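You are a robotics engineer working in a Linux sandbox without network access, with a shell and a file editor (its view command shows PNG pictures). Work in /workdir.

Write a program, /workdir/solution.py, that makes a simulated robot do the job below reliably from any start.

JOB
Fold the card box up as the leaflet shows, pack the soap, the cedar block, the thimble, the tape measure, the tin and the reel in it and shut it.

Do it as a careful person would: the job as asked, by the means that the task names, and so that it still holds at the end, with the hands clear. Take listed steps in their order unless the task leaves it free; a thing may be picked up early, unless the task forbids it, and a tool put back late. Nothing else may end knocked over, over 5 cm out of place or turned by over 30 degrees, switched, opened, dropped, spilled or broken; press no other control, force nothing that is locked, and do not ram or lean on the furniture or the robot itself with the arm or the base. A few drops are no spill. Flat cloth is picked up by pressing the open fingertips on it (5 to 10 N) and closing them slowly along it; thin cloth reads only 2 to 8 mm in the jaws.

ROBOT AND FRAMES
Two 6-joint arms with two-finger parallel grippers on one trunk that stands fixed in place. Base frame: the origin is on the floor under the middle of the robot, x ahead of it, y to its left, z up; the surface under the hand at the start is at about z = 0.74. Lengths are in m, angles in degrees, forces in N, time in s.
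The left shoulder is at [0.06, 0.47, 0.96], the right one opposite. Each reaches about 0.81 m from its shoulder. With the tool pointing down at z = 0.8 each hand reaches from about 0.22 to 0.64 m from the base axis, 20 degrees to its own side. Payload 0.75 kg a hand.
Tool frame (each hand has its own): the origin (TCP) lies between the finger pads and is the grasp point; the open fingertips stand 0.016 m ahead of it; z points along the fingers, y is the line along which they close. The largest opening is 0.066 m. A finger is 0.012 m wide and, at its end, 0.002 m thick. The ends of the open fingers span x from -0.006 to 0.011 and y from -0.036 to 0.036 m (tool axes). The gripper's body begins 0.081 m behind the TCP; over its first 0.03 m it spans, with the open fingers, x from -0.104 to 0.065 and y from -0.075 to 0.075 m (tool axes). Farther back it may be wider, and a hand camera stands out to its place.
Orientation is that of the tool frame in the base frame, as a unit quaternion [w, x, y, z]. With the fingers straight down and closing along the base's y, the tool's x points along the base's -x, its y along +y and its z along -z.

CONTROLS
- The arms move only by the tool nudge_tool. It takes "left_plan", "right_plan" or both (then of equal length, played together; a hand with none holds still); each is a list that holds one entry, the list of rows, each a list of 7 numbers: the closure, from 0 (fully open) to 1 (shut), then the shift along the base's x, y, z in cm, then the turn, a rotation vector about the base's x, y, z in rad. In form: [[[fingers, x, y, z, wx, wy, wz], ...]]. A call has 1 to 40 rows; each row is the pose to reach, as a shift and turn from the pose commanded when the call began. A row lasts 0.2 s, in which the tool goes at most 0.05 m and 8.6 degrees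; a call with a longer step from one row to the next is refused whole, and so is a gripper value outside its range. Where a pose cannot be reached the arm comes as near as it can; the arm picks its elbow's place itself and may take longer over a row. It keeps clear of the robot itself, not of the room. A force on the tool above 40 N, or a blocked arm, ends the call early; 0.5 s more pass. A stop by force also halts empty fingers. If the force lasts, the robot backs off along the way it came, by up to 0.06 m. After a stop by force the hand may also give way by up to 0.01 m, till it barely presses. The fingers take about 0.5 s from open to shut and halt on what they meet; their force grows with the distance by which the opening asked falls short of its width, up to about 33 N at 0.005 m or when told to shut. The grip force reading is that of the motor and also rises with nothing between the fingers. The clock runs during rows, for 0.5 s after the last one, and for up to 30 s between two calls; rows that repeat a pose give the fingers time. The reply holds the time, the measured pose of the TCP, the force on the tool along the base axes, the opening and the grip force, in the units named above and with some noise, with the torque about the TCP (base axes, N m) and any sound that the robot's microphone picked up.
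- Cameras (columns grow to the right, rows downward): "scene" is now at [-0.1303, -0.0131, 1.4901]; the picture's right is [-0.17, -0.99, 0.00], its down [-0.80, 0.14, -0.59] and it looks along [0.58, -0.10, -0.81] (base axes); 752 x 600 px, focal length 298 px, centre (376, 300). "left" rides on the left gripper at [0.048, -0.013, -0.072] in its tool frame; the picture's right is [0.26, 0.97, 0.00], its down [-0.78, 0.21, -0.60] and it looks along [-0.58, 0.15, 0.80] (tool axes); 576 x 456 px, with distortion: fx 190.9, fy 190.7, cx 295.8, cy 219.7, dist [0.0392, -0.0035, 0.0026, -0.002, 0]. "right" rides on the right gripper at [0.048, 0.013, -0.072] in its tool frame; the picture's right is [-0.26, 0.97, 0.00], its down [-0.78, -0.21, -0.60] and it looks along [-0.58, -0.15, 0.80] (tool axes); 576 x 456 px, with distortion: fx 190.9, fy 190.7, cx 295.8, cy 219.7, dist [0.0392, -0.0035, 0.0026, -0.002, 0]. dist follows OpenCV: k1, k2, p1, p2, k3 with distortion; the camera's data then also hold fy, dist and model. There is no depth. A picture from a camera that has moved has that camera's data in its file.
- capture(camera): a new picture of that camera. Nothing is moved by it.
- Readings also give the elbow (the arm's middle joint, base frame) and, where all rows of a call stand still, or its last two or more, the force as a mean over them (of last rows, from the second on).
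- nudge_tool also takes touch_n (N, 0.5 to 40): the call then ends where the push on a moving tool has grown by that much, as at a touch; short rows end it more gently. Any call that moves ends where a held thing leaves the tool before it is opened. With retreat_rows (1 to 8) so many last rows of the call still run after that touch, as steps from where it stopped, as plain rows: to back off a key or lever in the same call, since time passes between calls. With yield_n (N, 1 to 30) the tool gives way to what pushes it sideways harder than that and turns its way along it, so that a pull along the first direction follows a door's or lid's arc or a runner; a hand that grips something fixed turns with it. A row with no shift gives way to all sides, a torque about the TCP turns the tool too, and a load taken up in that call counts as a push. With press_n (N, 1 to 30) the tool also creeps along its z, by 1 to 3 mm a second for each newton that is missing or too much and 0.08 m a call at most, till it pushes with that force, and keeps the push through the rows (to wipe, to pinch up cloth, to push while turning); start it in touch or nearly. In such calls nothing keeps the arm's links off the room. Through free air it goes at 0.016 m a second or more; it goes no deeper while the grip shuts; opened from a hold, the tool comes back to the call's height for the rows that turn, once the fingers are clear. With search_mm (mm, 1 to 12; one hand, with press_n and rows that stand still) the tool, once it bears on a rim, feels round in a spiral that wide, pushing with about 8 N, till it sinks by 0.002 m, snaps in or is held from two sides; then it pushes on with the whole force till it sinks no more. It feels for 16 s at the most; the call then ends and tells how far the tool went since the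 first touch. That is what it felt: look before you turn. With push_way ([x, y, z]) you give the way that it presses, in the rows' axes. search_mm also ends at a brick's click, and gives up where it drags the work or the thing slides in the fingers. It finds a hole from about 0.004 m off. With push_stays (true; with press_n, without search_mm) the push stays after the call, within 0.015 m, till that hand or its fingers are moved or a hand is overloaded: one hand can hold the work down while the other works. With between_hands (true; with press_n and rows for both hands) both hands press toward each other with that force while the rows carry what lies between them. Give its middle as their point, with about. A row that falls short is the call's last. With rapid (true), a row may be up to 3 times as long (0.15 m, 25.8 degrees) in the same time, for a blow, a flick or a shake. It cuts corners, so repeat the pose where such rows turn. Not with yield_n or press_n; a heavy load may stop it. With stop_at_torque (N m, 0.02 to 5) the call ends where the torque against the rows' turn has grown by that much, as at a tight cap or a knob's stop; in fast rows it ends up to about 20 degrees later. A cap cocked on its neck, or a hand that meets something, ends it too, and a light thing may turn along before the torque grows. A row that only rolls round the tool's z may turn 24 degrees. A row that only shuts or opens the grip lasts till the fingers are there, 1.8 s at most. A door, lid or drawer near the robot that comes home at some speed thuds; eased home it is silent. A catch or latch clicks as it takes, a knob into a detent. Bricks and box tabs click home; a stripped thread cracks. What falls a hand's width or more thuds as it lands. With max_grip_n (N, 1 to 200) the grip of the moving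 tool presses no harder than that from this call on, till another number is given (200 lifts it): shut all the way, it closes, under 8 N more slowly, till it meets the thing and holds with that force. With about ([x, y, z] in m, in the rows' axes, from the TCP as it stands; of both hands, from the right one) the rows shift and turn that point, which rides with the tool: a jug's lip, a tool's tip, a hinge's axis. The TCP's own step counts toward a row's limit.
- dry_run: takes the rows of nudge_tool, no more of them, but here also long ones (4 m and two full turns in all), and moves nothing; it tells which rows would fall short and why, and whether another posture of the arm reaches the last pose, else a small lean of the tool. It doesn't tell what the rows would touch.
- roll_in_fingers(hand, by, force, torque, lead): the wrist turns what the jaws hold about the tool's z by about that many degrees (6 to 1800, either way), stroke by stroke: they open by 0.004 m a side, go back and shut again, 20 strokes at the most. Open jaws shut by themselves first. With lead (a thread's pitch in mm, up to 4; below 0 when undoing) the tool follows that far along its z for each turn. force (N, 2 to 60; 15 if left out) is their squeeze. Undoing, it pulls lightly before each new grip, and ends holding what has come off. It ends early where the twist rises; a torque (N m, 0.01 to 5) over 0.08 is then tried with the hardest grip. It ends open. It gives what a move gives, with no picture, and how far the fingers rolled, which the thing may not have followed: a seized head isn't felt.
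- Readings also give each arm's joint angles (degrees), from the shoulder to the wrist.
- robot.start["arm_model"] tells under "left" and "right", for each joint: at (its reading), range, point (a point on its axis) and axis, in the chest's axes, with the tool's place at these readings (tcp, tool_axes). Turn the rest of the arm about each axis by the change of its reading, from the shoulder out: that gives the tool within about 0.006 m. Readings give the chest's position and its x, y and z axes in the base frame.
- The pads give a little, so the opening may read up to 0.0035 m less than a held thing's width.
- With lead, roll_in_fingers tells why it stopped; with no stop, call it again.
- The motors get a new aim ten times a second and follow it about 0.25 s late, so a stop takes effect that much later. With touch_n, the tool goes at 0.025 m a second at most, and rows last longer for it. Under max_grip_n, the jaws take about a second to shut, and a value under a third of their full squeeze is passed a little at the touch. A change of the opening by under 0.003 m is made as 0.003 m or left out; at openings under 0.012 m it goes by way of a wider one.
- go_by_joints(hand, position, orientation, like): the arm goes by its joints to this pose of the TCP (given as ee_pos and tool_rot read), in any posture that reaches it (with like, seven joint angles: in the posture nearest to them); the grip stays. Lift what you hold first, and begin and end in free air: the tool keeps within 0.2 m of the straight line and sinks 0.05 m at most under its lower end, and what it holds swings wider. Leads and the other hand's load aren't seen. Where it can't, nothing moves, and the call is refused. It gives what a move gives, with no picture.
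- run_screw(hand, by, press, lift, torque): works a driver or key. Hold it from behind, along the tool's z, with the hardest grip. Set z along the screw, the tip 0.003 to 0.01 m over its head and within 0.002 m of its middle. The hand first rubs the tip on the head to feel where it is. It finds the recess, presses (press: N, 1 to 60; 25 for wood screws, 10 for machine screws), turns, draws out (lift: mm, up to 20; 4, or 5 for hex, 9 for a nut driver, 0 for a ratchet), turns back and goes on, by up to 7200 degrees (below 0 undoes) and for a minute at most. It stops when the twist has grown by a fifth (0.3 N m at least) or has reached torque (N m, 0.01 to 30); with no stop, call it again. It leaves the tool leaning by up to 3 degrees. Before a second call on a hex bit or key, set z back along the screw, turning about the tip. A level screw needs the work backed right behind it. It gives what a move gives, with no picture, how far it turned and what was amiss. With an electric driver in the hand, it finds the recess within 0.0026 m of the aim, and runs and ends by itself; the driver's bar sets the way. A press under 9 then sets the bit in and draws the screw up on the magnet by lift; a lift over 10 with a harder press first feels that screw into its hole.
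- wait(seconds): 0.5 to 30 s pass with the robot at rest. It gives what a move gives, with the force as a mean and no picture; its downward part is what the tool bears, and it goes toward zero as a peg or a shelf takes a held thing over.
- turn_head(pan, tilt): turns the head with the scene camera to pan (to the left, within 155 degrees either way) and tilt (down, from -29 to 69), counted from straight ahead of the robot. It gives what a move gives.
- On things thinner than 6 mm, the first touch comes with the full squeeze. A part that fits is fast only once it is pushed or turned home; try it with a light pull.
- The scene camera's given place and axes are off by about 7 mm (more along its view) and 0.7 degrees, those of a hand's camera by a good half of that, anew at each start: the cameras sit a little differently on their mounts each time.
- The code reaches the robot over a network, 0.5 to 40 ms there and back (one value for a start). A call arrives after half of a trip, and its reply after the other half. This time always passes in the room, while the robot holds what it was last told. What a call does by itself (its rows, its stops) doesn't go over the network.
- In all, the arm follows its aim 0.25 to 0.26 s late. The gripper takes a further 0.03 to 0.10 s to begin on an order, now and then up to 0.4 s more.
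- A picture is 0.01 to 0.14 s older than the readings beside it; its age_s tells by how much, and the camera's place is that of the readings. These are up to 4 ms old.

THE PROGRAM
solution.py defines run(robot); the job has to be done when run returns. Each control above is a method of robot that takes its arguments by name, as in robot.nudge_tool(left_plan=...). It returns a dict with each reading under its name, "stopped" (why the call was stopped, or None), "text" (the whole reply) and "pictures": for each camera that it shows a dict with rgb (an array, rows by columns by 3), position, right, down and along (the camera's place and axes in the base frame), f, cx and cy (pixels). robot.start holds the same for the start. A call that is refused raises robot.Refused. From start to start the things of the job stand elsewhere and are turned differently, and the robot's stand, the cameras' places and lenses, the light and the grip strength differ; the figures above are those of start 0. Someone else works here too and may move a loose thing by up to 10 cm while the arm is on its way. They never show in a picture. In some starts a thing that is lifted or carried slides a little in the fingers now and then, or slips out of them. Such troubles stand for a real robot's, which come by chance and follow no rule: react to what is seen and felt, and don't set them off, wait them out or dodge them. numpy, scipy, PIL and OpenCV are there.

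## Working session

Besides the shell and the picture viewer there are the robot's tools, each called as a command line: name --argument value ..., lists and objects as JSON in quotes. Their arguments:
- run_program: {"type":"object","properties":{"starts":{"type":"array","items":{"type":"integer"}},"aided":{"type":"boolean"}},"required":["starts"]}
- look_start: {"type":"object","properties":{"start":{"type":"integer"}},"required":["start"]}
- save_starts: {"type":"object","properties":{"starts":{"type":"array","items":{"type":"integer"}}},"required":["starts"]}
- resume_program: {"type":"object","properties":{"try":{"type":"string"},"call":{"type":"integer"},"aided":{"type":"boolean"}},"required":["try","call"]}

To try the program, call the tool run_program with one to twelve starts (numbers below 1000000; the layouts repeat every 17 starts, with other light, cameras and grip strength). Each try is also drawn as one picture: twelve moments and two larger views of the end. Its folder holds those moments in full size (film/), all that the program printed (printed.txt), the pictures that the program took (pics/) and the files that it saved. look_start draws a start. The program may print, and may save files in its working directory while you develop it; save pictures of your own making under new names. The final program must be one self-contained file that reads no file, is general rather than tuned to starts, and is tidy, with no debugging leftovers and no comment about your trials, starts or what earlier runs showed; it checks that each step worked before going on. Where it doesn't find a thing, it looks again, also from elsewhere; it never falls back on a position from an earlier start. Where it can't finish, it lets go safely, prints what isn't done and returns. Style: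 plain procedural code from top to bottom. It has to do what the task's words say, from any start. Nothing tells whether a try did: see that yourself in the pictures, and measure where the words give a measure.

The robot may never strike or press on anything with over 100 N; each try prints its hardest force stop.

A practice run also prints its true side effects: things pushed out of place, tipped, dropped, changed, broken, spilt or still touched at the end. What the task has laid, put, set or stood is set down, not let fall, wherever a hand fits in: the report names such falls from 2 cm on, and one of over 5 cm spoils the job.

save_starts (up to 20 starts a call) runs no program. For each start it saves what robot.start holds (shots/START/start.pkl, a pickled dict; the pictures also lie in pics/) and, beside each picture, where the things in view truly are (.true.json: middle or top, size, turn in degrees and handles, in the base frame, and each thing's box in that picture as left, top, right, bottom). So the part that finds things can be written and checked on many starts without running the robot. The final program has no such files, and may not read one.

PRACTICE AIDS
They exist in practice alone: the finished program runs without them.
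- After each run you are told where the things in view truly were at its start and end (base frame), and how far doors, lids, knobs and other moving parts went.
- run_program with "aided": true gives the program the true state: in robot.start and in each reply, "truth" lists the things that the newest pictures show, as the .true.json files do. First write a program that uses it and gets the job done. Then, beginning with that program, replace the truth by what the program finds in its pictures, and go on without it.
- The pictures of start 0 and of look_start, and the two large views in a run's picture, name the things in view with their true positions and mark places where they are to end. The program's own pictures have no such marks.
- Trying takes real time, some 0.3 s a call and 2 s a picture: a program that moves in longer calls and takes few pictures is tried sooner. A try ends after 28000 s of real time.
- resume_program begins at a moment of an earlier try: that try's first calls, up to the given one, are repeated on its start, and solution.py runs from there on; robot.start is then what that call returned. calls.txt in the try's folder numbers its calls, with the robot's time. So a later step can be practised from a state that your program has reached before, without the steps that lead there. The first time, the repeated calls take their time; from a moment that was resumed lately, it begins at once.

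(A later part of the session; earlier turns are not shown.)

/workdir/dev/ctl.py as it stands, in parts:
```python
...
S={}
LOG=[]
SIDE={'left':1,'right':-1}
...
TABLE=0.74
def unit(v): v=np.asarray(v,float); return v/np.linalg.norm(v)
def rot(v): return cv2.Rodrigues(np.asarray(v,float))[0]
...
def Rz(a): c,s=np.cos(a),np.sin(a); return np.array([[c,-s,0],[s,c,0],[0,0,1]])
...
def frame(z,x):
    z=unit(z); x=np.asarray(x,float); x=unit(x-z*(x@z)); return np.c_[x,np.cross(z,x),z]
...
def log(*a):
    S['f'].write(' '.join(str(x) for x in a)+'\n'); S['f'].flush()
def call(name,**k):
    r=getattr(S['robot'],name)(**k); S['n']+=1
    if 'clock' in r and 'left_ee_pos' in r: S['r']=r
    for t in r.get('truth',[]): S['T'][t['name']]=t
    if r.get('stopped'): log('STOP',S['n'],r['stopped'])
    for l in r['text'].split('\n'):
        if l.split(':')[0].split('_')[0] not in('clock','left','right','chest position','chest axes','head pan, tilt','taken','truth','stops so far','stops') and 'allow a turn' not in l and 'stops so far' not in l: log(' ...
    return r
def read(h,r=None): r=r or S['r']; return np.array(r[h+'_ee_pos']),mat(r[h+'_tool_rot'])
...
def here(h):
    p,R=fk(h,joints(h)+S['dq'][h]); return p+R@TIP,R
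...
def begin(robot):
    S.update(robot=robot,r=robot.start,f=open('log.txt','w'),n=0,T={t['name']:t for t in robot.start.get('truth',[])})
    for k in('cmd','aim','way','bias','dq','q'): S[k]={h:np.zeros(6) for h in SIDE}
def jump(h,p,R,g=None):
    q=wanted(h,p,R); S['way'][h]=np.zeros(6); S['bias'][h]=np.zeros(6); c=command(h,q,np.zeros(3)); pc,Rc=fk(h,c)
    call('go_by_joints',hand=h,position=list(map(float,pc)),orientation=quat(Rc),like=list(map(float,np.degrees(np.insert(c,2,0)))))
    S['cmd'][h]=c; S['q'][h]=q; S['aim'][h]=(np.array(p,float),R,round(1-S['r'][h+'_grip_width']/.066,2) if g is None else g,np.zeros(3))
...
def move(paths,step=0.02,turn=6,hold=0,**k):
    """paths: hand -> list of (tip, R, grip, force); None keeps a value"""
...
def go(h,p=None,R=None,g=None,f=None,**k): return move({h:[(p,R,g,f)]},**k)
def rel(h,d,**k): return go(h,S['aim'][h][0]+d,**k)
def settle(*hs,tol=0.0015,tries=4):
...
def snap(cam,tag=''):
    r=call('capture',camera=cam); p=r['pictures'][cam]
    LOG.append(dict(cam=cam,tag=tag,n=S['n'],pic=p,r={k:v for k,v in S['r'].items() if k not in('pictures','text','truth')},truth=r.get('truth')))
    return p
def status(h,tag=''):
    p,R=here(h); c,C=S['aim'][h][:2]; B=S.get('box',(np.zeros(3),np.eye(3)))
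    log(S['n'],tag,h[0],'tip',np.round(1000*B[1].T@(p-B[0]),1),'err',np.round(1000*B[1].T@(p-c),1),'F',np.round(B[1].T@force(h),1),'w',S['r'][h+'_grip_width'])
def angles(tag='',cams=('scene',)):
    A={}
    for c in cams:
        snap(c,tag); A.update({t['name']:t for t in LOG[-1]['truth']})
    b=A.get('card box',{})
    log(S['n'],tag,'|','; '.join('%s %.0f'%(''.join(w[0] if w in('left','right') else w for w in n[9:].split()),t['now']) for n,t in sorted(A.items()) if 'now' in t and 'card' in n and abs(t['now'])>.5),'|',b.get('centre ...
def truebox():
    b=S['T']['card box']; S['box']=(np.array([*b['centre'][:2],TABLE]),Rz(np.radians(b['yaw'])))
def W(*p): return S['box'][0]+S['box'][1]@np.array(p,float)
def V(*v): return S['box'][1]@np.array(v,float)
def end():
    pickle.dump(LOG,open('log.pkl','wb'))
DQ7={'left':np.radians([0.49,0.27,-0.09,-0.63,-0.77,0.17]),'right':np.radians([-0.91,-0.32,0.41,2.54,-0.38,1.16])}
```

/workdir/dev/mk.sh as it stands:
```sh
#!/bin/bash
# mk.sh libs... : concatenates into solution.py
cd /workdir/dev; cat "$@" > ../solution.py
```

```bash
cd /workdir; cat $(ls -d runs/* | tail -1)/log.txt
```

```text
--- 6 14
7  l tip [112.9 -65.9   0.7] err [ 0.3 -0.9 -1.2] F [ 2.3 -3.5 16.5] w 0.0659
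8  l tip [112.3 -65.8   0.8] err [-0.2 -0.8 -1.1] F [ 2.6 -2.5 12.5] w 0.0644
9  |  | [0.451, 0.01, 0.742] -174.0 0
10  l tip [112.3 -65.6   1.8] err [ 0.5 -0.6 -1.2] F [ 2.8 -4.9 14.4] w 0.064
11  | rside 3 | [0.451, 0.01, 0.741] -174.0 0
12  l tip [112.2 -65.9   3.1] err [ 0.5 -0.9 -1.1] F [ 2.6 -3.9 13.1] w 0.064
13  | rside 6 | [0.451, 0.01, 0.741] -174.0 0
15 6 10.5 l tip [111.9 -66.1   5.2] err [ 0.3 -1.1 -1.1] F [ 3.9 -3.8 14.3] w 0.0636
17 10 14.8 l tip [111.5 -65.9   7.1] err [ 0.2 -0.9 -1.4] F [ 3.  -4.3 14. ] w 0.0636
19 14 0.1 l tip [104.  -66.4   7.2] err [-6.8 -1.4 -3.6] F [-1.5  1.8  7.1] w 0.0414
22  |  | [0.446, 0.012, 0.742] -173.0 0
25  |  | [0.446, 0.012, 0.742] -173.0 0
--- 10 18
31  l tip [114.2 -66.8   0.6] err [-0.4 -1.8 -1.3] F [ 3.8 -4.7 18.9] w 0.0655
32  l tip [112.8 -66.3   1.1] err [-1.8 -1.3 -0.8] F [ 2.1 -3.8 18.7] w 0.0622
33  |  | [0.446, 0.011, 0.742] -173.0 0
34  l tip [112.9 -66.5   1.8] err [ 0.1 -1.5 -1.2] F [ 2.8 -4.8 18.5] w 0.0622
35  | rside 3 | [0.446, 0.011, 0.742] -173.0 0
36  l tip [112.8 -66.3   2.8] err [ 0.1 -1.3 -1.3] F [ 3.1 -6.1 19.9] w 0.0618
37  | rside 5 | [0.446, 0.011, 0.741] -173.0 0
39 6 9.9 l tip [112.4 -66.5   5. ] err [-0.2 -1.5 -1.3] F [ 3.5 -4.9 19.8] w 0.0618
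41 10 14.8 l tip [112.2 -66.3   7.2] err [-0.1 -1.3 -1.2] F [ 3.8 -4.2 18.2] w 0.0614
43 14 2.1 l tip [104.6 -66.9   7.1] err [-7.2 -1.9 -3.4] F [-0.6  1.4 13.3] w 0.0425
46  | rside 2 | [0.442, 0.012, 0.742] -173.0 0
49  | rside 2 | [0.442, 0.012, 0.742] -173.0 0
--- 15 22
54  l tip [111.9 -66.9   0.8] err [ 0.4 -1.9 -1.1] F [ 3.1 -5.5 20.1] w 0.0655
55  l tip [111.5 -66.7   0.8] err [ 0.1 -1.7 -1.1] F [ 3.5 -2.7 22.3] w 0.0644
56  | rside 2 | [0.442, 0.012, 0.742] -173.0 0
57  l tip [111.6 -66.7   1.9] err [ 0.9 -1.7 -1.1] F [ 5.1 -6.5 22.3] w 0.064
58  | rside 5 | [0.442, 0.012, 0.741] -173.0 0
59  l tip [111.3 -66.8   3.2] err [ 0.6 -1.8 -0.9] F [ 4.2 -5.9 21.4] w 0.064
60  | rside 8 | [0.442, 0.012, 0.741] -173.0 0
62 6 12.5 l tip [111.1 -66.6   5.1] err [ 0.6 -1.6 -1.3] F [ 4.2 -6.1 21. ] w 0.0636
64 10 17.9 l tip [110.5 -66.8   7.4] err [ 0.3 -1.8 -1.2] F [ 5.3 -6.9 22.1] w 0.0633
66 14 22.8 l tip [110.  -66.8   9.2] err [ 0.3 -1.8 -1.6] F [ 5.2 -6.7 23. ] w 0.0629
68 18 23.7 l tip [111.7 -66.2  10.6] err [ 2.5 -1.2 -2.3] F [ 5.7 -5.8 21. ] w 0.0551
70 22 7.7 l tip [108.4 -65.8   9.1] err [ 0.  -0.8 -6. ] F [ 2.   0.7 15.3] w 0.0374
73  | rside 8 | [0.441, 0.013, 0.742] -173.0 0
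76  | rside 8 | [0.441, 0.013, 0.742] -173.0 0
```

```bash
cd /workdir; cat > dev/e9.py <<'E'
def run(robot):
    begin(robot); S['dq']=DQ7; truebox()
    try: work()
    except ValueError as e: log('ERR',e)
    end()
def ang(n): return S['T']['card box '+n]['now']
def pinch(h,edge,out,top,grip,R0,first=False,press=22,dz=0):
    out=V(*out); ax=np.cross(out,[0,0,1]); e=W(*edge,0)
    def pose(roll,w,d,z=.003):
        Q=rot(ax*np.radians(roll)); return e-out*d+[0,0,z+dz]+Q@out*w/2,Q@R0
    p,R=pose(-5,.066,.062,.006)
    if first: jump(h,p+[0,0,.1],R)
    go(h,p+[0,0,.05],R); go(h,p+[0,0,.008],g=0); settle(h)
    go(h,p,f=[0,0,-3],step=.003)
    go(h,p-out*.003,f=[0,0,-2],step=.002)
    d=(e-here(h)[0])@out+.033
    p,R=pose(-2,.066,d); go(h,p,R,f=V(0,0,-press),step=.002,turn=2)
    go(h,g=1,max_grip_n=grip,hold=4)
    w=S['r'][h+'_grip_width']
    go(h,*pose(0,w,d),hold=1); status(h)
    move({h:[pose(r,w,d) for r in np.linspace(0,top,1+int(np.ceil(top/3)))[1:]]},turn=8,step=.04); status(h); angles('',(h,))
    go(h,S['aim'][h][0]+V(0,0,.005),f=[0,0,0]); go(h,S['aim'][h][0]+V(0,0,.02),g=0,hold=2); rel(h,[0,0,.06]); angles('',(h,'scene')); truebox()
def work():
    L,R_='left','right'
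    jump(R_,[.3,-.4,.95],frame([0,0,-1],[-1,0,0]))
    for i in range(3):
        pinch(L,(.145,-.06),(1,0,0),26,15,frame(V(0,0,-1),V(0,-1,0)),i==0)
        if ang('right side')>6: break
    RR=frame(V(0,-1,-1),V(0,1,0))
    jump(R_,W(0,.12,.15),RR); go(R_,W(0.0,.06,.012)); settle(R_); go(R_,W(0,.06,.005),f=[0,0,-20],step=.003); status(R_)
    R0=frame(V(0,.5,-1),V(0,-1,0)); w=.03
    def at(t,roll,r=.041,off=.002):
        Q=rot(V(0,-1,0)*np.radians(roll)); t=np.radians(t)
        return W(.0965+r*np.cos(t)+off*np.sin(t),-.03,max(.004,.0015+r*np.sin(t)-off*np.cos(t)))-Q@V(w/2,0,0),Q@R0
    roll=lambda t: np.interp(t,[0,30,90,120,180],[-35,-35,-10,0,0])
    a=ang('right side')
    p,R=at(0,-35,.056); move({L:[(p+[0,0,.05],R,1-w/.066),(p+[0,0,.005],)]}); settle(L); go(L,p,step=.003)
    go(L,*at(0,-35,.044),step=.003); status(L); angles('',(L,))
    for top in(45,70,90,110,130,150,165):
        move({L:[at(t,roll(t)) for t in np.arange(a,top+.1,5)]}); status(L,str(top)); angles('',(L,))
        move({L:[at(t,roll(t)) for t in np.arange(top,max(top-75,10),-5)]}); angles('',(L,)); a=max(top-75,10)
        if top>=130: w=.03
    rel(L,[0,0,.08]); call('wait',seconds=20); angles('',(L,))
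E
dev/mk.sh ctl.py e9.py
```

```text
(no output)
```

run_program --starts '[7]' --aided true

```text
start 7: the program ran to its end; ended at 131 s after 76 calls; force stops 0; side effects: care box is still touched; picture: runs/020_start7/film.png
truly, at the start (base frame, m): card box middle [0.451, 0.01, 0.741], turned -174.0 degrees; soap middle [0.57, 0.316, 0.75], turned -145.0 degrees; card box inside top [0.451, 0.009, 0.743], turned -174.0 degrees; cedar block middle [0.404, -0.362, 0.749], turned -159.0 degrees; thimble middle [0.612, -0.432, 0.751], turned -69.0 degrees; tape measure middle [0.283, -0.286, 0.748], turned -47.0 degrees; tin middle [0.456, 0.268, 0.749], turned 136.0 degrees; reel middle [0.378, 0.354, 0.752], turned -112.0 degrees; card box inner wall middle [0.434, 0.17, 0.741], turned to 0.0 degrees (shut 90.0, open 0.0); card box wall top middle [0.437, 0.143, 0.741], turned to -0.0 degrees (shut 90.0, open 0.0); card box front wall middle [0.44, 0.116, 0.741], turned to -0.0 degrees (shut 90.0, open 0.0); card box right front ear middle [0.32, 0.104, 0.741], turned to -0.0 degrees (shut 90.0, open 0.0); card box right side middle [0.331, -0.003, 0.741], turned to 0.0 degrees (shut 90.0, open 0.0); card box left front ear middle [0.559, 0.13, 0.741], turned to -0.0 degrees (shut 90.0, open 0.0); card box right back ear middle [0.343, -0.107, 0.741], turned to 0.0 degrees (shut 90.0, open 0.0); card box left side middle [0.571, 0.024, 0.741], turned to 0.0 degrees (shut 90.0, open 0.0)
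truly, at the end (base frame, m): card box middle [0.439, 0.02, 0.741], turned -173.0 degrees; soap middle [0.57, 0.316, 0.75], turned -145.0 degrees; card box inside top [0.439, 0.018, 0.743], turned -173.0 degrees; cedar block middle [0.404, -0.362, 0.749], turned -159.0 degrees; tape measure middle [0.283, -0.286, 0.748], turned -47.0 degrees; tin middle [0.456, 0.268, 0.749], turned 136.0 degrees; reel middle [0.378, 0.354, 0.752], turned -112.0 degrees; card box back wall middle [0.452, -0.085, 0.741], turned to 0.0 degrees (shut 90.0, open 0.0); card box right back ear middle [0.333, -0.1, 0.745], turned to 0.0 degrees (shut 90.0, open 0.0); card box left back ear middle [0.572, -0.07, 0.742], turned to 0.2 degrees (shut 90.0, open 0.0); card box lid middle [0.464, -0.185, 0.742], turned to -0.0 degrees (shut 90.0, open 0.0); card box right side middle [0.32, 0.005, 0.745], turned to 9.2 degrees (shut 90.0, open 0.0); card box left side middle [0.559, 0.034, 0.742], turned to 0.0 degrees (shut 90.0, open 0.0); card box front wall middle [0.426, 0.125, 0.742], turned to 0.1 degrees (shut 90.0, open 0.0); card box right lid wing middle [0.355, -0.202, 0.742], turned to 0.0 degrees (shut 90.0, open 0.0); card box right front ear middle [0.307, 0.111, 0.745], turned to -0.0 degrees (shut 90.0, open 0.0)
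truly, parts that move: card box inner wall turns from 90 (shut) to 0 (open) degrees: 0 at the start, 0 to 0 on the way, -0 at the end; card box wall top turns from 90 (shut) to 0 (open) degrees: -0 at the start, -0 to -0 on the way, -0 at the end; card box front wall turns from 90 (shut) to 0 (open) degrees: -0 at the start, -0 to 0.1 on the way, 0.1 at the end; card box right front ear turns from 90 (shut) to 0 (open) degrees: -0 at the start, -0 to -0 on the way, -0 at the end; card box right side turns from 90 (shut) to 0 (open) degrees: 0 at the start, 0 to 9.2 on the way, 9.2 at the end; card box left front ear turns from 90 (shut) to 0 (open) degrees: -0 at the start, -0 to -0 on the way, 0 at the end; card box right back ear turns from 90 (shut) to 0 (open) degrees: 0 at the start, 0 to 0 on the way, 0 at the end; card box left side turns from 90 (shut) to 0 (open) degrees: 0 at the start, 0 to 0 on the way, 0 at the end
```

```bash
cd /workdir; cat $(ls -d runs/* | tail -1)/log.txt;  python3 dev/sheet.py - left 5 0.5
```

```text
9  l tip [112.1 -61.4   1.8] err [ 0.3 -1.4 -1.2] F [ 3.6 -4.5 20.3] w 0.0644
10  l tip [ 99.8 -64.    8.3] err [-8.8 -4.  -8.8] F [-1.   2.6 10.8] w 0.0278
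11  | rside 5 | [0.446, 0.012, 0.741] -173.0 0
16  | rside 5 | [0.442, 0.014, 0.742] -173.0 0
26  l tip [114.2 -59.1   1.9] err [ 1.4  0.9 -1.1] F [ 2.3 -2.2 19.9] w 0.0596
27  l tip [104.8 -62.2   7.5] err [-5.  -2.2 -8.5] F [ 0.9  2.8 11.2] w 0.0226
28  | rside 9 | [0.442, 0.015, 0.741] -174.0 0
33  | rside 9 | [0.438, 0.017, 0.742] -173.0 0
37  r tip [ 0.2 60.3  7.1] err [0.2 0.3 2.1] F [ 4.5  3.9 25.9] w 0.0659
   ! 38 left hand out of reach, approached as far as the arm can: row 13 (row 13: the arm would meet the robot's body; short by 0.009 m and 0.0 degrees)
   ! 39 left hand out of reach, approached as far as the arm can: row 1 (row 1: the arm would meet the robot's body; short by 0.003 m and 0.0 degrees)
44  l tip [128.1 -33.3  53.4] err [-0.1 -3.3 40.8] F [ 0.4 -1.3  2. ] w 0.0296
45  | rside 9 | [0.439, 0.018, 0.741] -173.0 0
46 45 l tip [113.7 -35.5  75.5] err [-0.5 -5.5 39.5] F [-0.2  0.1 -1.6] w 0.0296
47  | rside 9 | [0.439, 0.018, 0.741] -173.0 0
49  | rside 9 | [0.439, 0.018, 0.741] -173.0 0
50 70 l tip [ 97.3 -36.1  82.6] err [-0.9 -6.1 38.6] F [ 1.1 -0.4 -1.4] w 0.0296
51  | rside 9 | [0.439, 0.018, 0.741] -173.0 0
53  | rside 9 | [0.439, 0.018, 0.741] -173.0 0
54 90 l tip [ 83.5 -36.4  85. ] err [-0.2 -6.4 39.9] F [ 1.3 -3.4  0.7] w 0.0296
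55  | rside 9 | [0.439, 0.018, 0.741] -173.0 0
57  | rside 9 | [0.439, 0.018, 0.741] -173.0 0
58 110 l tip [ 69.3 -35.9  80.6] err [-0.  -5.9 39. ] F [ 1.2 -2.1  0.2] w 0.0296
59  | rside 9 | [0.439, 0.019, 0.741] -173.0 0
61  | rside 9 | [0.439, 0.019, 0.741] -173.0 0
62 130 l tip [ 57.8 -35.8  74.7] err [ 1.1 -5.8 40.5] F [ 1.3 -2.   0.5] w 0.0296
63  | rside 9 | [0.439, 0.019, 0.741] -173.0 0
65  | rside 9 | [0.439, 0.019, 0.741] -173.0 0
66 150 l tip [ 47.5 -34.6  62.5] err [ 0.5 -4.6 38.8] F [ 1.9 -1.7  1.1] w 0.0296
67  | rside 9 | [0.439, 0.019, 0.741] -173.0 0
69  | rside 9 | [0.439, 0.019, 0.741] -173.0 0
70 165 l tip [ 42.8 -35.4  55. ] err [ 0.3 -5.4 40.9] F [ 1.4 -1.4  1.3] w 0.0296
71  | rside 9 | [0.439, 0.019, 0.741] -173.0 0
73  | rside 9 | [0.439, 0.019, 0.741] -173.0 0
76  | rside 9 | [0.439, 0.02, 0.741] -173.0 0
20 (1440, 912)
```

```bash
cd /workdir; ls runs/019_start7/pics | tr '\n' ' '; python3 dev/sheet.py 019 left 3 2.2 180,90,400,230 -10:-1
```

```text
000_left.json 000_left.png 000_right.json 000_right.png 000_scene.json 000_scene.png 011_left.json 011_left.png 013_left.json 013_left.png 015_left.json 015_left.png 017_left.json 017_left.png 019_left.json 019_left.png 022_left.json 022_left.png 025_left.json 025_left.png 027_left.json 027_left.png 028_scene.json 028_scene.png 038_left.json 038_left.png 040_left.json 040_left.png 042_left.json 042_left.png 044_left.json 044_left.png 046_left.json 046_left.png 049_left.json 049_left.png 052_left.json 052_left.png 054_left.json 054_left.png 055_scene.json 055_scene.png 064_left.json 064_left.png 066_left.json 066_left.png 068_left.json 068_left.png 070_left.json 070_left.png 072_left.json 072_left.png 074_left.json 074_left.png 077_left.json 077_left.png 079_left.json 079_left.png 082_left.json 082_left.png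 084_left.json 084_left.png 085_scene.json 085_scene.png 9 (1452, 924)
```

View /workdir/dev/v.png

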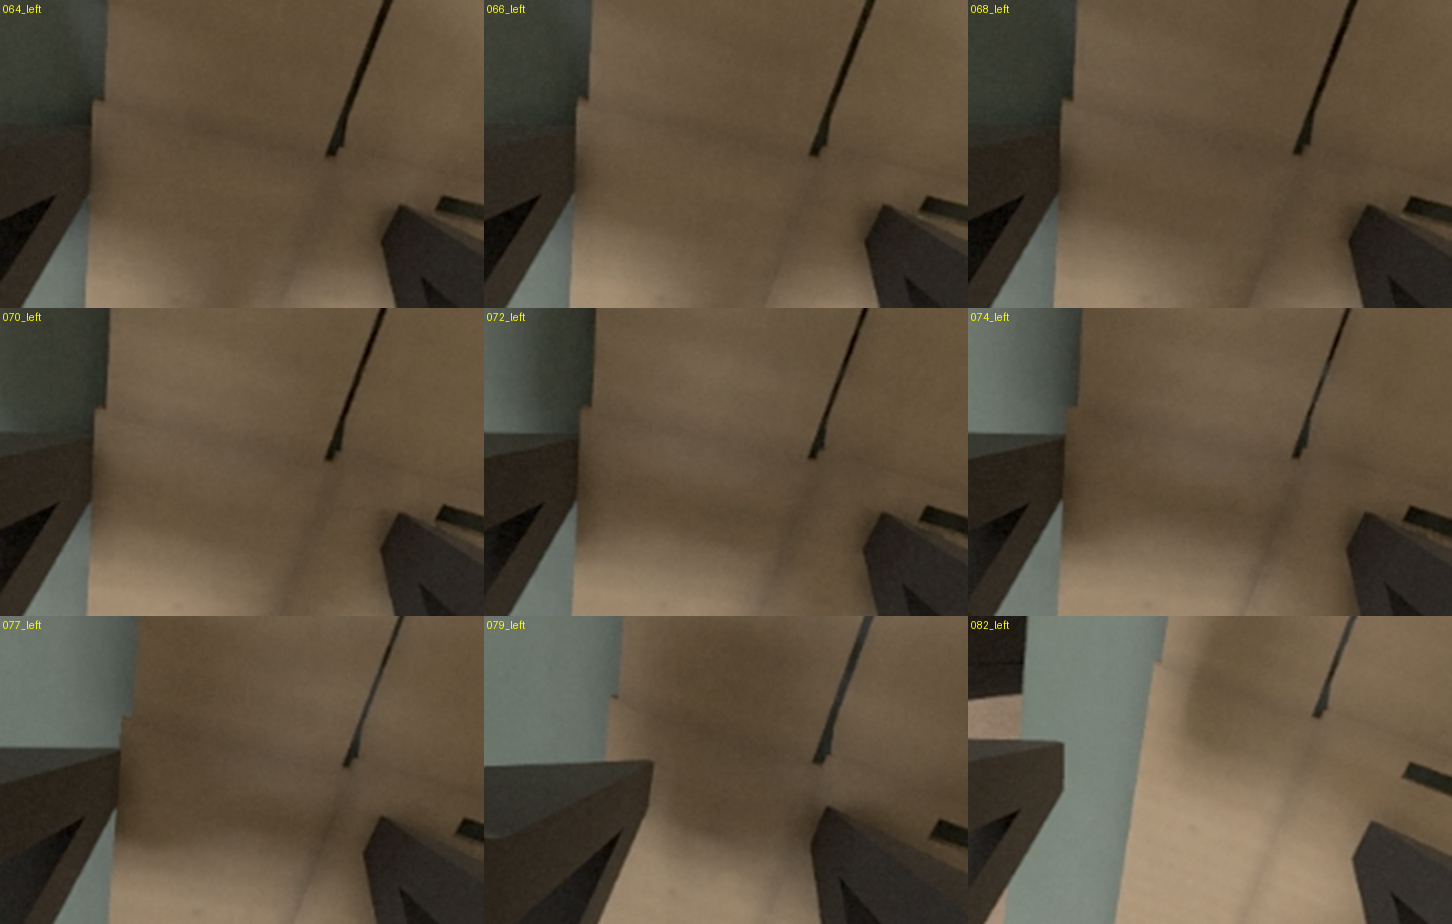

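```bash
cd /workdir; python3 - <<'E'
s=open('dev/e9.py').read()
s=s.replace("[-35,-35,-10,0,0]","[-18,-18,-10,0,0]").replace("at(0,-35,","at(0,-18,").replace("frame(V(0,.5,-1),V(0,-1,0)); w=.03","frame(V(0,.3,-1),V(0,-1,0)); w=.03")
s=s.replace("go(L,*at(0,-18,.044),step=.003); status(L); angles('',(L,))","""go(L,*at(0,-18,.044),f=V(-8,0,0),step=.003); status(L); angles('',(L,))
    for t in (5,10,15,20,25,30):
        go(L,*at(t,-18,.044)); status(L); angles('',(L,))
    a=35; go(L,*at(35,-18),f=V(-3,0,0))""")
s=s.replace("max(top-75,10)","max(top-65,25)")
open('dev/e9.py','w').write(s)
E
dev/mk.sh ctl.py e9.py
```

```text
(no output)
```

run_program --starts '[7]' --aided true

```text
start 7: the program ran to its end; ended at 105 s after 71 calls; force stops 1, the hardest at 40 N; side effects: care box is still touched; picture: runs/021_start7/film.png
truly, at the start (base frame, m): card box middle [0.451, 0.01, 0.741], turned -174.0 degrees; soap middle [0.57, 0.316, 0.75], turned -145.0 degrees; card box inside top [0.451, 0.009, 0.743], turned -174.0 degrees; cedar block middle [0.404, -0.362, 0.749], turned -159.0 degrees; thimble middle [0.612, -0.432, 0.751], turned -69.0 degrees; tape measure middle [0.283, -0.286, 0.748], turned -47.0 degrees; tin middle [0.456, 0.268, 0.749], turned 136.0 degrees; reel middle [0.378, 0.354, 0.752], turned -112.0 degrees; card box inner wall middle [0.434, 0.17, 0.741], turned to 0.0 degrees (shut 90.0, open 0.0); card box wall top middle [0.437, 0.143, 0.741], turned to -0.0 degrees (shut 90.0, open 0.0); card box front wall middle [0.44, 0.116, 0.741], turned to -0.0 degrees (shut 90.0, open 0.0); card box right front ear middle [0.32, 0.104, 0.741], turned to -0.0 degrees (shut 90.0, open 0.0); card box right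 side middle [0.331, -0.003, 0.741], turned to 0.0 degrees (shut 90.0, open 0.0); card box left front ear middle [0.559, 0.13, 0.741], turned to -0.0 degrees (shut 90.0, open 0.0); card box right back ear middle [0.343, -0.107, 0.741], turned to 0.0 degrees (shut 90.0, open 0.0); card box left side middle [0.571, 0.024, 0.741], turned to 0.0 degrees (shut 90.0, open 0.0)
truly, at the end (base frame, m): card box middle [0.458, 0.008, 0.741], turned -175.0 degrees; soap middle [0.57, 0.316, 0.75], turned -145.0 degrees; card box inside top [0.459, 0.006, 0.743], turned -175.0 degrees; cedar block middle [0.404, -0.362, 0.749], turned -159.0 degrees; tape measure middle [0.283, -0.286, 0.748], turned -47.0 degrees; tin middle [0.456, 0.268, 0.749], turned 136.0 degrees; reel middle [0.378, 0.354, 0.752], turned -112.0 degrees; card box back wall middle [0.467, -0.097, 0.741], turned to 0.0 degrees (shut 90.0, open 0.0); card box right back ear middle [0.347, -0.107, 0.745], turned to 0.0 degrees (shut 90.0, open 0.0); card box left back ear middle [0.587, -0.087, 0.742], turned to 0.0 degrees (shut 90.0, open 0.0); card box lid middle [0.476, -0.197, 0.742], turned to -0.0 degrees (shut 90.0, open 0.0); card box right side middle [0.338, -0.002, 0.745], turned to 9.1 degrees (shut 90.0, open 0.0); card box left side middle [0.579, 0.018, 0.742], turned to 0.0 degrees (shut 90.0, open 0.0); card box front wall middle [0.45, 0.114, 0.742], turned to 0.1 degrees (shut 90.0, open 0.0); card box right lid wing middle [0.366, -0.21, 0.742], turned to 0.0 degrees (shut 90.0, open 0.0); card box right front ear middle [0.33, 0.105, 0.745], turned to -0.0 degrees (shut 90.0, open 0.0)
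truly, parts that move: card box inner wall turns from 90 (shut) to 0 (open) degrees: 0 at the start, 0 to 0 on the way, -0 at the end; card box wall top turns from 90 (shut) to 0 (open) degrees: -0 at the start, -0 to -0 on the way, -0 at the end; card box front wall turns from 90 (shut) to 0 (open) degrees: -0 at the start, -0 to 0.2 on the way, 0.1 at the end; card box right front ear turns from 90 (shut) to 0 (open) degrees: -0 at the start, -0 to -0 on the way, -0 at the end; card box right side turns from 90 (shut) to 0 (open) degrees: 0 at the start, 0 to 30.7 on the way, 9.1 at the end; card box left front ear turns from 90 (shut) to 0 (open) degrees: -0 at the start, -0 to -0 on the way, 0 at the end; card box right back ear turns from 90 (shut) to 0 (open) degrees: 0 at the start, 0 to 0 on the way, 0 at the end; card box left side turns from 90 (shut) to 0 (open) degrees: 0 at the start, 0 to 0 on the way, 0 at the end
```

```bash
cd /workdir; tail -n +9 $(ls -d runs/* | tail -1)/log.txt;  python3 dev/sheet.py - left 5 0.5
```

```text
27  | rside 9 | [0.458, 0.007, 0.741] -175.0 0
28  l tip [ 99.1 -35.9  20.7] err [-27.2  -5.9  12.1] F [ 1.2 -2.1  0.8] w 0.03
29  | rside 9 | [0.458, 0.007, 0.741] -175.0 0
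30  l tip [ 98.9 -36.2  22.3] err [-27.   -6.2  10.5] F [ 1.1 -0.4 -1.3] w 0.03
31  | rside 9 | [0.458, 0.007, 0.741] -175.0 0
32  l tip [ 98.3 -35.   25.7] err [-27.   -5.   10.1] F [ 0.8  0.6 -1.6] w 0.03
33  | rside 9 | [0.458, 0.007, 0.741] -175.0 0
34  l tip [ 96.5 -35.3  29.9] err [-27.8  -5.3  10.6] F [-1.1  0.5 -1.9] w 0.03
35  | rside 9 | [0.458, 0.007, 0.741] -175.0 0
36  l tip [ 95.5 -34.7  33.4] err [-27.5  -4.7  10.5] F [ 0.1 -0.  -1.9] w 0.03
37  | rside 9 | [0.458, 0.008, 0.741] -175.0 0
38  l tip [ 92.6 -35.6  38.2] err [-28.7  -5.6  11.8] F [-1.  -0.4 -1.7] w 0.03
39  | rside 9 | [0.458, 0.008, 0.741] -175.0 0
41 45 l tip [100.7 -28.8  42.4] err [-11.8   1.2   9.2] F [-0.2  0.2 -2.2] w 0.03
42  | rside 9 | [0.458, 0.008, 0.741] -175.0 0
44  | rside 9 | [0.458, 0.008, 0.741] -175.0 0
45 70 l tip [ 84.8 -29.6  53.3] err [-12.9   0.4  10.6] F [ 2.  -2.5  0.2] w 0.03
46  | rside 9 | [0.458, 0.008, 0.741] -175.0 0
48  | rside 9 | [0.458, 0.008, 0.741] -175.0 0
49 90 l tip [ 70.7 -29.2  57.2] err [-13.    0.8  12.1] F [ 1.6 -2.1  0.4] w 0.03
50  | rside 9 | [0.458, 0.008, 0.741] -175.0 0
52  | rside 9 | [0.458, 0.008, 0.741] -175.0 0
53 110 l tip [ 55.2 -28.9  53. ] err [-14.2   1.1  11.4] F [ 2.1 -2.2  0.4] w 0.03
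54  | rside 9 | [0.458, 0.008, 0.741] -175.0 0
56  | rside 9 | [0.458, 0.008, 0.741] -175.0 0
57 130 l tip [ 43.4 -30.2  46.5] err [-13.3  -0.2  12.3] F [ 2.2 -2.7  1.6] w 0.03
58  | rside 9 | [0.458, 0.008, 0.741] -175.0 0
60  | rside 9 | [0.458, 0.008, 0.741] -175.0 0
61 150 l tip [ 33.5 -29.7  35.2] err [-13.5   0.3  11.4] F [ 1.5 -2.3  1. ] w 0.03
62  | rside 9 | [0.458, 0.008, 0.741] -175.0 0
64  | rside 9 | [0.458, 0.008, 0.741] -175.0 0
65 165 l tip [ 29.6 -29.8  25.7] err [-12.9   0.2  11.6] F [ 1.4 -2.1  1.2] w 0.03
66  | rside 9 | [0.458, 0.008, 0.741] -175.0 0
68  | rside 9 | [0.458, 0.008, 0.741] -175.0 0
71  | rside 9 | [0.458, 0.008, 0.741] -175.0 0
24 (1440, 1140)
```

```bash
cd /workdir; head -n 9 $(ls -d runs/* | tail -1)/log.txt
```

```text
9  l tip [113.3 -60.9   1.7] err [ 0.4 -0.9 -1.3] F [ 2.7 -4.3 20.4] w 0.0622
10  l tip [115.  -60.9  13.5] err [ 5.3 -0.9 -3.2] F [ 6.9 -2.8 18.8] w 0.0503
11  | rside 31 | [0.451, 0.01, 0.741] -174.0 0
STOP 12 stopped in row 2 (left hand): the force on the tool passed its limit at 40 N (the readings are from after the stop); the commanded pose is now the measured one
   ! 12 stopped in row 2 (left hand): the force on the tool passed its limit at 40 N (the readings are from after the stop); the commanded pose is now the measured one
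16  | rside 9 | [0.458, 0.007, 0.742] -175.0 0
19  r tip [-0.2 60.3  7.3] err [-0.2  0.3  2.3] F [ 3.1  1.9 23.8] w 0.0659
26  l tip [ 99.2 -35.8  20.6] err [-27.1  -5.8  12. ] F [ 1.1 -1.3  1. ] w 0.03
27  | rside 9 | [0.458, 0.007, 0.741] -175.0 0
```

```bash
cd /workdir; python3 - <<'E'
s=open('dev/e9.py').read()
s=s.replace("go(h,S['aim'][h][0]+V(0,0,.005),f=[0,0,0]); go(h,S['aim'][h][0]+V(0,0,.02),g=0,hold=2); rel(h,[0,0,.06]);","go(h,g=max(0,1-(S['r'][h+'_grip_width']+.006)/.066),hold=1); go(h,S['aim'][h][0]+V(0,0,.01),f=[0,0,0]); rel(h,[0,0,.06]);")
s=s.replace("p,R=at(0,-18,.056); move({L:[(p+[0,0,.05],R,1-w/.066),(p+[0,0,.005],)]})","p,R=at(0,-18,.056); jump(L,p+[0,0,.07],R); move({L:[(p+[0,0,.05],R,1-w/.066),(p+[0,0,.005],)]})")
s=s.replace("go(L,*at(0,-18,.044),f=V(-8,0,0),step=.003); status(L)","move({L:[(*at(0,-18,.044),None,V(-7,0,0))],R_:[(None,None,None,V(5,0,-20))]},step=.003); status(L)")
s=s.replace("a=35; go(L,*at(35,-18),f=V(-3,0,0))","a=35; move({L:[(*at(35,-18),None,V(-3,0,0))],R_:[(None,None,None,V(2,0,-20))]})")
open('dev/e9.py','w').write(s)
E
dev/mk.sh ctl.py e9.py
```

```text
(no output)
```

run_program --starts '[7]' --aided true

```text
start 7: the program ran to its end; ended at 105 s after 70 calls; force stops 0; side effects: care box is still touched; picture: runs/022_start7/film.png
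truly, at the start (base frame, m): card box middle [0.451, 0.01, 0.741], turned -174.0 degrees; soap middle [0.57, 0.316, 0.75], turned -145.0 degrees; card box inside top [0.451, 0.009, 0.743], turned -174.0 degrees; cedar block middle [0.404, -0.362, 0.749], turned -159.0 degrees; thimble middle [0.612, -0.432, 0.751], turned -69.0 degrees; tape measure middle [0.283, -0.286, 0.748], turned -47.0 degrees; tin middle [0.456, 0.268, 0.749], turned 136.0 degrees; reel middle [0.378, 0.354, 0.752], turned -112.0 degrees; card box inner wall middle [0.434, 0.17, 0.741], turned to 0.0 degrees (shut 90.0, open 0.0); card box wall top middle [0.437, 0.143, 0.741], turned to -0.0 degrees (shut 90.0, open 0.0); card box front wall middle [0.44, 0.116, 0.741], turned to -0.0 degrees (shut 90.0, open 0.0); card box right front ear middle [0.32, 0.104, 0.741], turned to -0.0 degrees (shut 90.0, open 0.0); card box right side middle [0.331, -0.003, 0.741], turned to 0.0 degrees (shut 90.0, open 0.0); card box left front ear middle [0.559, 0.13, 0.741], turned to -0.0 degrees (shut 90.0, open 0.0); card box right back ear middle [0.343, -0.107, 0.741], turned to 0.0 degrees (shut 90.0, open 0.0); card box left side middle [0.571, 0.024, 0.741], turned to 0.0 degrees (shut 90.0, open 0.0)
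truly, at the end (base frame, m): card box middle [0.451, 0.012, 0.741], turned -175.0 degrees; soap middle [0.57, 0.316, 0.75], turned -145.0 degrees; card box inside top [0.451, 0.011, 0.743], turned -175.0 degrees; cedar block middle [0.404, -0.362, 0.749], turned -159.0 degrees; tape measure middle [0.283, -0.286, 0.748], turned -47.0 degrees; tin middle [0.456, 0.268, 0.749], turned 136.0 degrees; reel middle [0.378, 0.354, 0.752], turned -112.0 degrees; card box back wall middle [0.461, -0.093, 0.741], turned to 0.0 degrees (shut 90.0, open 0.0); card box right back ear middle [0.355, -0.102, 0.764], turned to -12.9 degrees (shut 90.0, open 0.0); card box right side middle [0.351, 0.003, 0.765], turned to 81.0 degrees (shut 90.0, open 0.0); card box left back ear middle [0.581, -0.081, 0.742], turned to 0.0 degrees (shut 90.0, open 0.0); card box lid middle [0.47, -0.193, 0.742], turned to -0.0 degrees (shut 90.0, open 0.0); card box left side middle [0.571, 0.024, 0.742], turned to 0.0 degrees (shut 90.0, open 0.0); card box right front ear middle [0.335, 0.108, 0.764], turned to -12.9 degrees (shut 90.0, open 0.0); card box front wall middle [0.441, 0.118, 0.742], turned to 0.0 degrees (shut 90.0, open 0.0); card box right lid wing middle [0.361, -0.207, 0.742], turned to 0.0 degrees (shut 90.0, open 0.0)
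truly, parts that move: card box inner wall turns from 90 (shut) to 0 (open) degrees: 0 at the start, 0 to 0 on the way, -0 at the end; card box wall top turns from 90 (shut) to 0 (open) degrees: -0 at the start, -0 to -0 on the way, -0 at the end; card box front wall turns from 90 (shut) to 0 (open) degrees: -0 at the start, -0 to -0 on the way, 0 at the end; card box right front ear turns from 90 (shut) to 0 (open) degrees: -0 at the start, -25 to -0 on the way, -12.9 at the end; card box right side turns from 90 (shut) to 0 (open) degrees: 0 at the start, 0 to 146.5 on the way, 81 at the end; card box left front ear turns from 90 (shut) to 0 (open) degrees: -0 at the start, -0 to -0 on the way, 0 at the end; card box right back ear turns from 90 (shut) to 0 (open) degrees: 0 at the start, -24.9 to 0 on the way, -12.9 at the end; card box left side turns from 90 (shut) to 0 (open) degrees: 0 at the start, 0 to 0 on the way, 0 at the end
```

```bash
cd /workdir; cat $(ls -d runs/* | tail -1)/log.txt;  python3 dev/sheet.py - left 6 0.4
```

```text
9  l tip [112.1 -61.9   1.8] err [ 0.2 -1.9 -1.2] F [ 3.7 -4.6 20.5] w 0.0644
10  l tip [ 99.  -64.5   8.3] err [-9.7 -4.5 -8.8] F [-2.8  4.2  8.5] w 0.0281
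11  | rside 6 | [0.448, 0.012, 0.742] -174.0 0
   ! 12 left hand out of reach, approached as far as the arm can: row 1 (row 1: the arm can't take that pose from this posture; short by 0.0 m and 3.0 degrees)
16  | rside 6 | [0.448, 0.012, 0.742] -174.0 0
21  r tip [ 0.5 61.6  7.3] err [0.5 1.6 2.3] F [ 1.9  0.9 23.6] w 0.0659
25  l tip [128.7 -30.6   8.1] err [ 2.5 -0.6 -0.6] F [10.2 -4.4  1.4] w 0.0314
26  | rside 6 | [0.448, 0.012, 0.741] -174.0 0
27  l tip [128.5 -30.6   8.1] err [ 2.3 -0.6 -0.6] F [10.7 -6.1  2.1] w 0.0314
28  | rside 6 | [0.448, 0.012, 0.741] -174.0 0
29  l tip [127.9 -30.5   9.3] err [ 2.  -0.5 -2.5] F [ 9.5 -1.6 -1.4] w 0.0318
30  | rside 8 | [0.448, 0.012, 0.741] -174.0 0
31  l tip [127.5 -30.9  11.5] err [ 2.2 -0.9 -4.1] F [ 9.9 -2.6 -1.3] w 0.0314
32  | rside 10 | [0.449, 0.012, 0.741] -174.0 0
33  l tip [126.6 -30.9  14.9] err [ 2.4 -0.9 -4.4] F [ 9.1 -1.2 -2. ] w 0.0314
34  | rside 15 | [0.449, 0.012, 0.741] -174.0 0
35  l tip [125.5 -30.9  18.9] err [ 2.5 -0.9 -4.1] F [ 8.4 -0.8 -2.2] w 0.0314
36  | rside 20 | [0.449, 0.012, 0.741] -174.0 0
37  l tip [124.2 -31.2  22. ] err [ 2.9 -1.2 -4.4] F [ 8.7 -0.5 -3.3] w 0.0314
38  | rside 24 | [0.449, 0.012, 0.741] -174.0 0
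40 45 l tip [121.8 -31.5  25. ] err [ 9.3 -1.5 -8.3] F [ 6.1 -1.3 -3.2] w 0.0314
41  | rside 29 | [0.449, 0.012, 0.741] -174.0 0
43  | rside 25 | [0.45, 0.012, 0.741] -174.0 0
44 70 l tip [107.6 -29.4  38.3] err [ 9.9  0.6 -4.3] F [ 7.8 -3.6  1. ] w 0.0311
45  | rside 54 | [0.45, 0.012, 0.741] -174.0 0
47  | rside 36 | [0.45, 0.012, 0.741] -174.0 0
48 90 l tip [ 85.3 -29.9  44.8] err [ 1.6  0.1 -0.3] F [ 5.7 -3.3  1. ] w 0.0307
49  | rside 83 | [0.45, 0.012, 0.741] -174.0 0
51  | rside 44 | [0.451, 0.012, 0.741] -174.0 0
52 110 l tip [ 68.9 -31.9  41.2] err [-0.5 -1.9 -0.4] F [ 5.1 -4.5 -0.1] w 0.0307
53  | rside 106 | [0.451, 0.012, 0.741] -174.0 0
55  | rside 61 | [0.451, 0.012, 0.741] -174.0 0
56 130 l tip [ 54.5 -30.6  35.4] err [-2.1 -0.6  1.2] F [ 5.3 -4.5  1.4] w 0.0307
57  | rside 127 | [0.451, 0.012, 0.741] -174.0 0
59  | rside 76 | [0.451, 0.012, 0.741] -174.0 0
60 150 l tip [ 47.8 -30.6  29.3] err [ 0.8 -0.6  5.6] F [ 8.6 -7.5  7.8] w 0.0311
61  | rbackear -7; rfrontear -7; rside 139 | [0.451, 0.012, 0.741] -174.0 0
63  | rbackear -1; rfrontear -1; rside 94 | [0.451, 0.012, 0.741] -175.0 0
64 165 l tip [ 42.2 -28.   25.8] err [-0.2  2.  11.8] F [ 11.4 -12.6  16. ] w 0.0318
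65  | rbackear -25; rfrontear -25; rside 146 | [0.451, 0.012, 0.741] -175.0 0
67  | rbackear -13; rfrontear -13; rside 111 | [0.451, 0.012, 0.741] -175.0 0
70  | rbackear -13; rfrontear -13; rside 81 | [0.451, 0.012, 0.741] -175.0 0
24 (1380, 728)
```

```bash
cd /workdir
cat > dev/model.py <<'E'
CARD=0.003
# name: parent, point on the crease, direction in which the flat panel leaves it
CREASES={'front':('floor',(0,-.0815),(0,-1)),'top':('front',(0,-.1295),(0,-1)),'inner':('top',(0,-.1365),(0,-1)),
 'back':('floor',(0,.0815),(0,1)),'lid':('back',(0,.1297),(0,1)),'flap':('lid',(0,.2828),(0,1))}
for n,s in(('near',1),('far',-1)):
    CREASES[n+' side']=('floor',(s*.0965,0),(s,0)); CREASES[n+' wing']=('lid',(s*.0917,.205),(s,0))
    CREASES[n+' front ear']=(n+' side',(s*.12125,-.0785),(0,-1)); CREASES[n+' back ear']=(n+' side',(s*.12125,.0785),(0,1))
def panel(name,A):
    """rotation and shift that take flat coordinates of a panel into the box frame"""
    if name=='floor': return np.eye(3),np.zeros(3)
    parent,p,u=CREASES[name]; R,t=panel(parent,A); p=np.array([*p,CARD/2]); Q=rot(np.radians(A[name])*np.array([u[1],-u[0],0.]))
    return R@Q,t+R@(p-Q@p)
def on(name,p,**k):
    R,t=panel(name,{**S['A'],**k}); return R@np.array(p,float)+t
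E
cat > dev/lookt.py <<'E'
from scipy.optimize import least_squares
TN={'front':'front wall','top':'wall top','inner':'inner wall','back':'back wall','lid':'lid','flap':'lid flap'}
def tname(n):
    if n in TN: return TN[n]
    near='right' if S['F']=='left' else 'left'; far='left' if near=='right' else 'right'
    return n.replace('near',near).replace('far',far).replace('wing','lid wing')
def setbox(x,y,yaw):
    v=np.array([-np.sin(yaw),np.cos(yaw),0]); u=np.array([np.cos(yaw),np.sin(yaw),0])*(1 if S['F']=='left' else -1)
    S['box']=(np.array([x,y,TABLE]),np.c_[u,v,[0,0,1]]); S['pose']=np.array([x,y,yaw])
def look(tag='',cams=('scene','left','right')):
    T={}
    for c in cams:
        snap(c,tag); T.update({t['name']:t for t in LOG[-1]['truth']})
    b=S['T']['card box']
    if 'F' not in S:
        S['F'],S['B']=('left','right') if abs(b['yaw'])>90 else('right','left'); S['A']={n:0. for n in CREASES}
    seen=[n for n in CREASES if 'card box '+tname(n) in T]
    for n in T:
        if 'card box ' in n and n[9:] not in [tname(m) for m in CREASES]+['inside']: log('UNKNOWN',n)
    for n in seen: S['A'][n]=T['card box '+tname(n)]['now']
    def res(x):
        setbox(*x); return np.concatenate([(W(0,0,0)[:2]-b['centre'][:2])*2,[.03*(x[2]-np.radians(b['yaw']))]]+[(W(*on(n,[*CREASES[n][1],.0015]))-T['card box '+tname(n)]['pivot'])[:2] for n in seen])
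    r=least_squares(res,[*b['centre'][:2],np.radians(b['yaw'])],loss='cauchy',f_scale=.001); setbox(*r.x)
    log(S['n'],tag,'|','; '.join('%s %.0f%s'%(n,a,'' if n in seen else '?') for n,a in S['A'].items() if abs(a)>.7),'| %.4f %.4f %.1f'%(*r.x[:2],np.degrees(r.x[2])),b['centre'][2],b['tilt'])
E
cat > dev/fold.py <<'E'
UP=np.array([0,0,1.]); X=np.array([1.,0,0]); Y=np.array([0,1.,0]); NONE=np.zeros(3)
def cs(a): a=np.radians(a); return np.cos(a),np.sin(a)
def closure(w): return float(np.clip(1-w/.066,0,1))
def grip(p,z,across,w,cam,f=NONE,finger=1):
    """box-frame pose: the fingertip at p, the other one w further along across"""
    z=unit(z); j=unit(across-z*(across@z)); x=np.cross(j,z); x=x*np.sign(x@cam)
    return W(*(p+finger*j*w/2)),frame(V(*z),V(*x)),closure(w),V(*f)
def arrive(h,pose,rise=.06,gap=.006):
    p,R,g=pose[:3]
    if here(h)[0][2]<p[2]+rise: leave(h,p[2]+rise-here(h)[0][2])
    jump(h,p+rise*UP,R); move({h:[(p+rise*UP,R,g),(p+gap*UP,)]}); settle(h)
def leave(h,rise=.08):
    move({h:[(S['aim'][h][0]+.008*UP,None,None,NONE),(S['aim'][h][0]+rise*UP,)]})
def park(h):
    leave(h,max(.01,TABLE+.13-here(h)[0][2])); jump(h,np.array([.36,.27*SIDE[h],.97]),frame([0,-.35*SIDE[h],-1],[-.2,SIDE[h],0]))
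def hold(h,x,y,press=18,tilt=42,w=.04):
    a=Y*(1 if h==S['F'] else -1); c,s=cs(tilt)
    pose=grip(np.array([x,y,CARD+.005*s]),a*s-UP*c,X,w,-a,-press*UP,0)
    arrive(h,pose,.09); move({h:[pose]},step=.003)
def pinch(h,edge,out,tilt=0,lean=Y,cam=-Y,top=26,squeeze=15,press=20):
    def pose(roll,d,z,w,f):
        c,s=cs(roll); j=out*c+UP*s; ct,st=cs(tilt)
        return grip(edge-out*d+UP*(z+.005*st),(out*s-UP*c)*ct+lean*st,j,w,cam,f)
    arrive(h,pose(-5,.062,.006,.066,NONE))
    move({h:[pose(-5,.062,.006,.066,-3*UP),pose(-5,.065,.006,.066,-2*UP-out)]},step=.003)
    d=(W(*edge)-here(h)[0])@V(*out)+.033
    move({h:[pose(-2,d,CARD,.066,-press*UP)]},turn=2); go(h,g=1,max_grip_n=squeeze,hold=4); w=S['r'][h+'_grip_width']
    path=[pose(r,d,CARD,w,-press*UP) for r in np.arange(0,top+1,2.)]
    move({h:[path[0][:2]]},hold=1); move({h:[p[:2] for p in path[1:]]}); status(h,'pinched')
    go(h,g=closure(S['r'][h+'_grip_width']+.007),hold=1); leave(h,.04)
def sweep(h,other,crease,out,length,peak,tilt,lean,cam,ramp=12,start=0,moment=.22,shove=7):
    w=.03; ct,st=cs(tilt)
    def pose(t,r,push):
        c,s=cs(np.interp(t,[0,60,100],[-ramp,-ramp,0])); d=out*cs(t)[0]+UP*cs(t)[1]; n=UP*cs(t)[0]-out*cs(t)[1]
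        p=crease+r*d-.002*n; p[2]=max(p[2],.0015+.005*st)
        f=push*np.interp(t,[0,15,45],[0,.6,1])*n*moment/r-push*np.interp(t,[0,25,60],[shove,shove-2,0])*out
        return grip(p,(out*s-UP*c)*ct+lean*st,-out*c-UP*s,w,cam,f)
    arrive(h,pose(0,length+.008,0)); move({h:[pose(0,length+.008,0)]},step=.003)
    f0=S['aim'][other][3]; brace=lambda p:(None,None,None,f0-.7*p[3]*[1,1,0])
    path=[pose(0,length-.003,1)]; move({h:path,other:[brace(p) for p in path]},step=.003)
    path=[pose(t,length-np.interp(t,[0,40],[.003,.008]),1) for t in np.linspace(5,peak,int(peak/5))]
    move({h:path,other:[brace(p) for p in path]}); status(h,'swept'); look('peak',(h,))
    move({h:[pose(peak-25,length-.008,.5),pose(max(peak-50,40),length-.004,0)],other:[(None,None,None,f0)]}); leave(h,.06)
def ear(h,name,peak=130):
    side=name.split()[0]+' side'; _,(x,y),(_,v)=CREASES[name]; s=np.sign(x)
    toward=unit(S['box'][1].T@(W(s*.09,y,0)-[.06,.47*SIDE[h],TABLE])); z=unit(.45*toward+.15*Y*-v-UP)
    def pose(t,f):
        R,p=panel(name,{**S['A'],name:t})
        return grip(R@[s*.127,y+v*.038,-.007]+p,z,X,0,Y*v,R[:,2]*f)
    t0=S['A'][name]-15; arrive(h,pose(t0,0))
    move({h:[pose(t0,0)]+[pose(t,1.5) for t in np.linspace(t0+15,peak,12)]}); status(h,'ear'); look('peak',(h,))
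    move({h:[pose(t,0) for t in np.linspace(peak-15,peak-60,4)]}); leave(h,.05)
def slide(x,y,yaw):
    F,B=S['F'],S['B']; hold(F,0,-.11,7,25); hold(B,0,.17,7,25); p0=S['pose'].copy(); d=np.array([x,y,yaw])-p0; d[2]=(d[2]+np.pi)%(2*np.pi)-np.pi
    path={h:[(np.array([*(p0+t*d)[:2],0])+Rz(t*d[2])@(S['aim'][h][0]-[*p0[:2],0]),) for t in np.linspace(.1,1,10)] for h in SIDE}
    for h in SIDE: path[h]=[(p[0],None,None,-7*UP+2*unit(path[h][-1][0]-path[h][0][0])) for p in path[h]]
    move(path,step=.008); leave(F); leave(B)
def sides():
    F,B=S['F'],S['B']; hold(B,0,.05)
    for name,s in(('near side',1),('far side',-1)):
        for _ in range(4):
            if S['A'][name]>4.5: break
            pinch(F,np.array([s*.145,-.06,0]),s*X,0 if s>0 else 10); look('pinch')
        sweep(F,B,np.array([s*.0965,-.03,.0015]),s*X,.0485,135,15 if s>0 else 35,Y,-Y); look(name)
        if s>0:
            for t in(5,25): call('wait',seconds=t); look('wait',(F,))
def ears():
    F,B=S['F'],S['B']
    for n in('near','far'): ear(F,n+' front ear'); look(n)
    park(B); hold(F,0,-.04); look()
    for n in('near','far'): ear(B,n+' back ear'); look(n)
    park(F); hold(B,0,.04); look()
E
cat > dev/m1.py <<'E'
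def run(robot):
    begin(robot); S['dq']=DQ7
    try:
        for h in SIDE: jump(h,*here(h))
        look('start'); slide(.435,.045,np.pi); look('slid'); sides(); ears()
    except ValueError as e: log('ERR',e)
    end()
E
dev/mk.sh ctl.py model.py lookt.py fold.py m1.py
```

```text
(no output)
```

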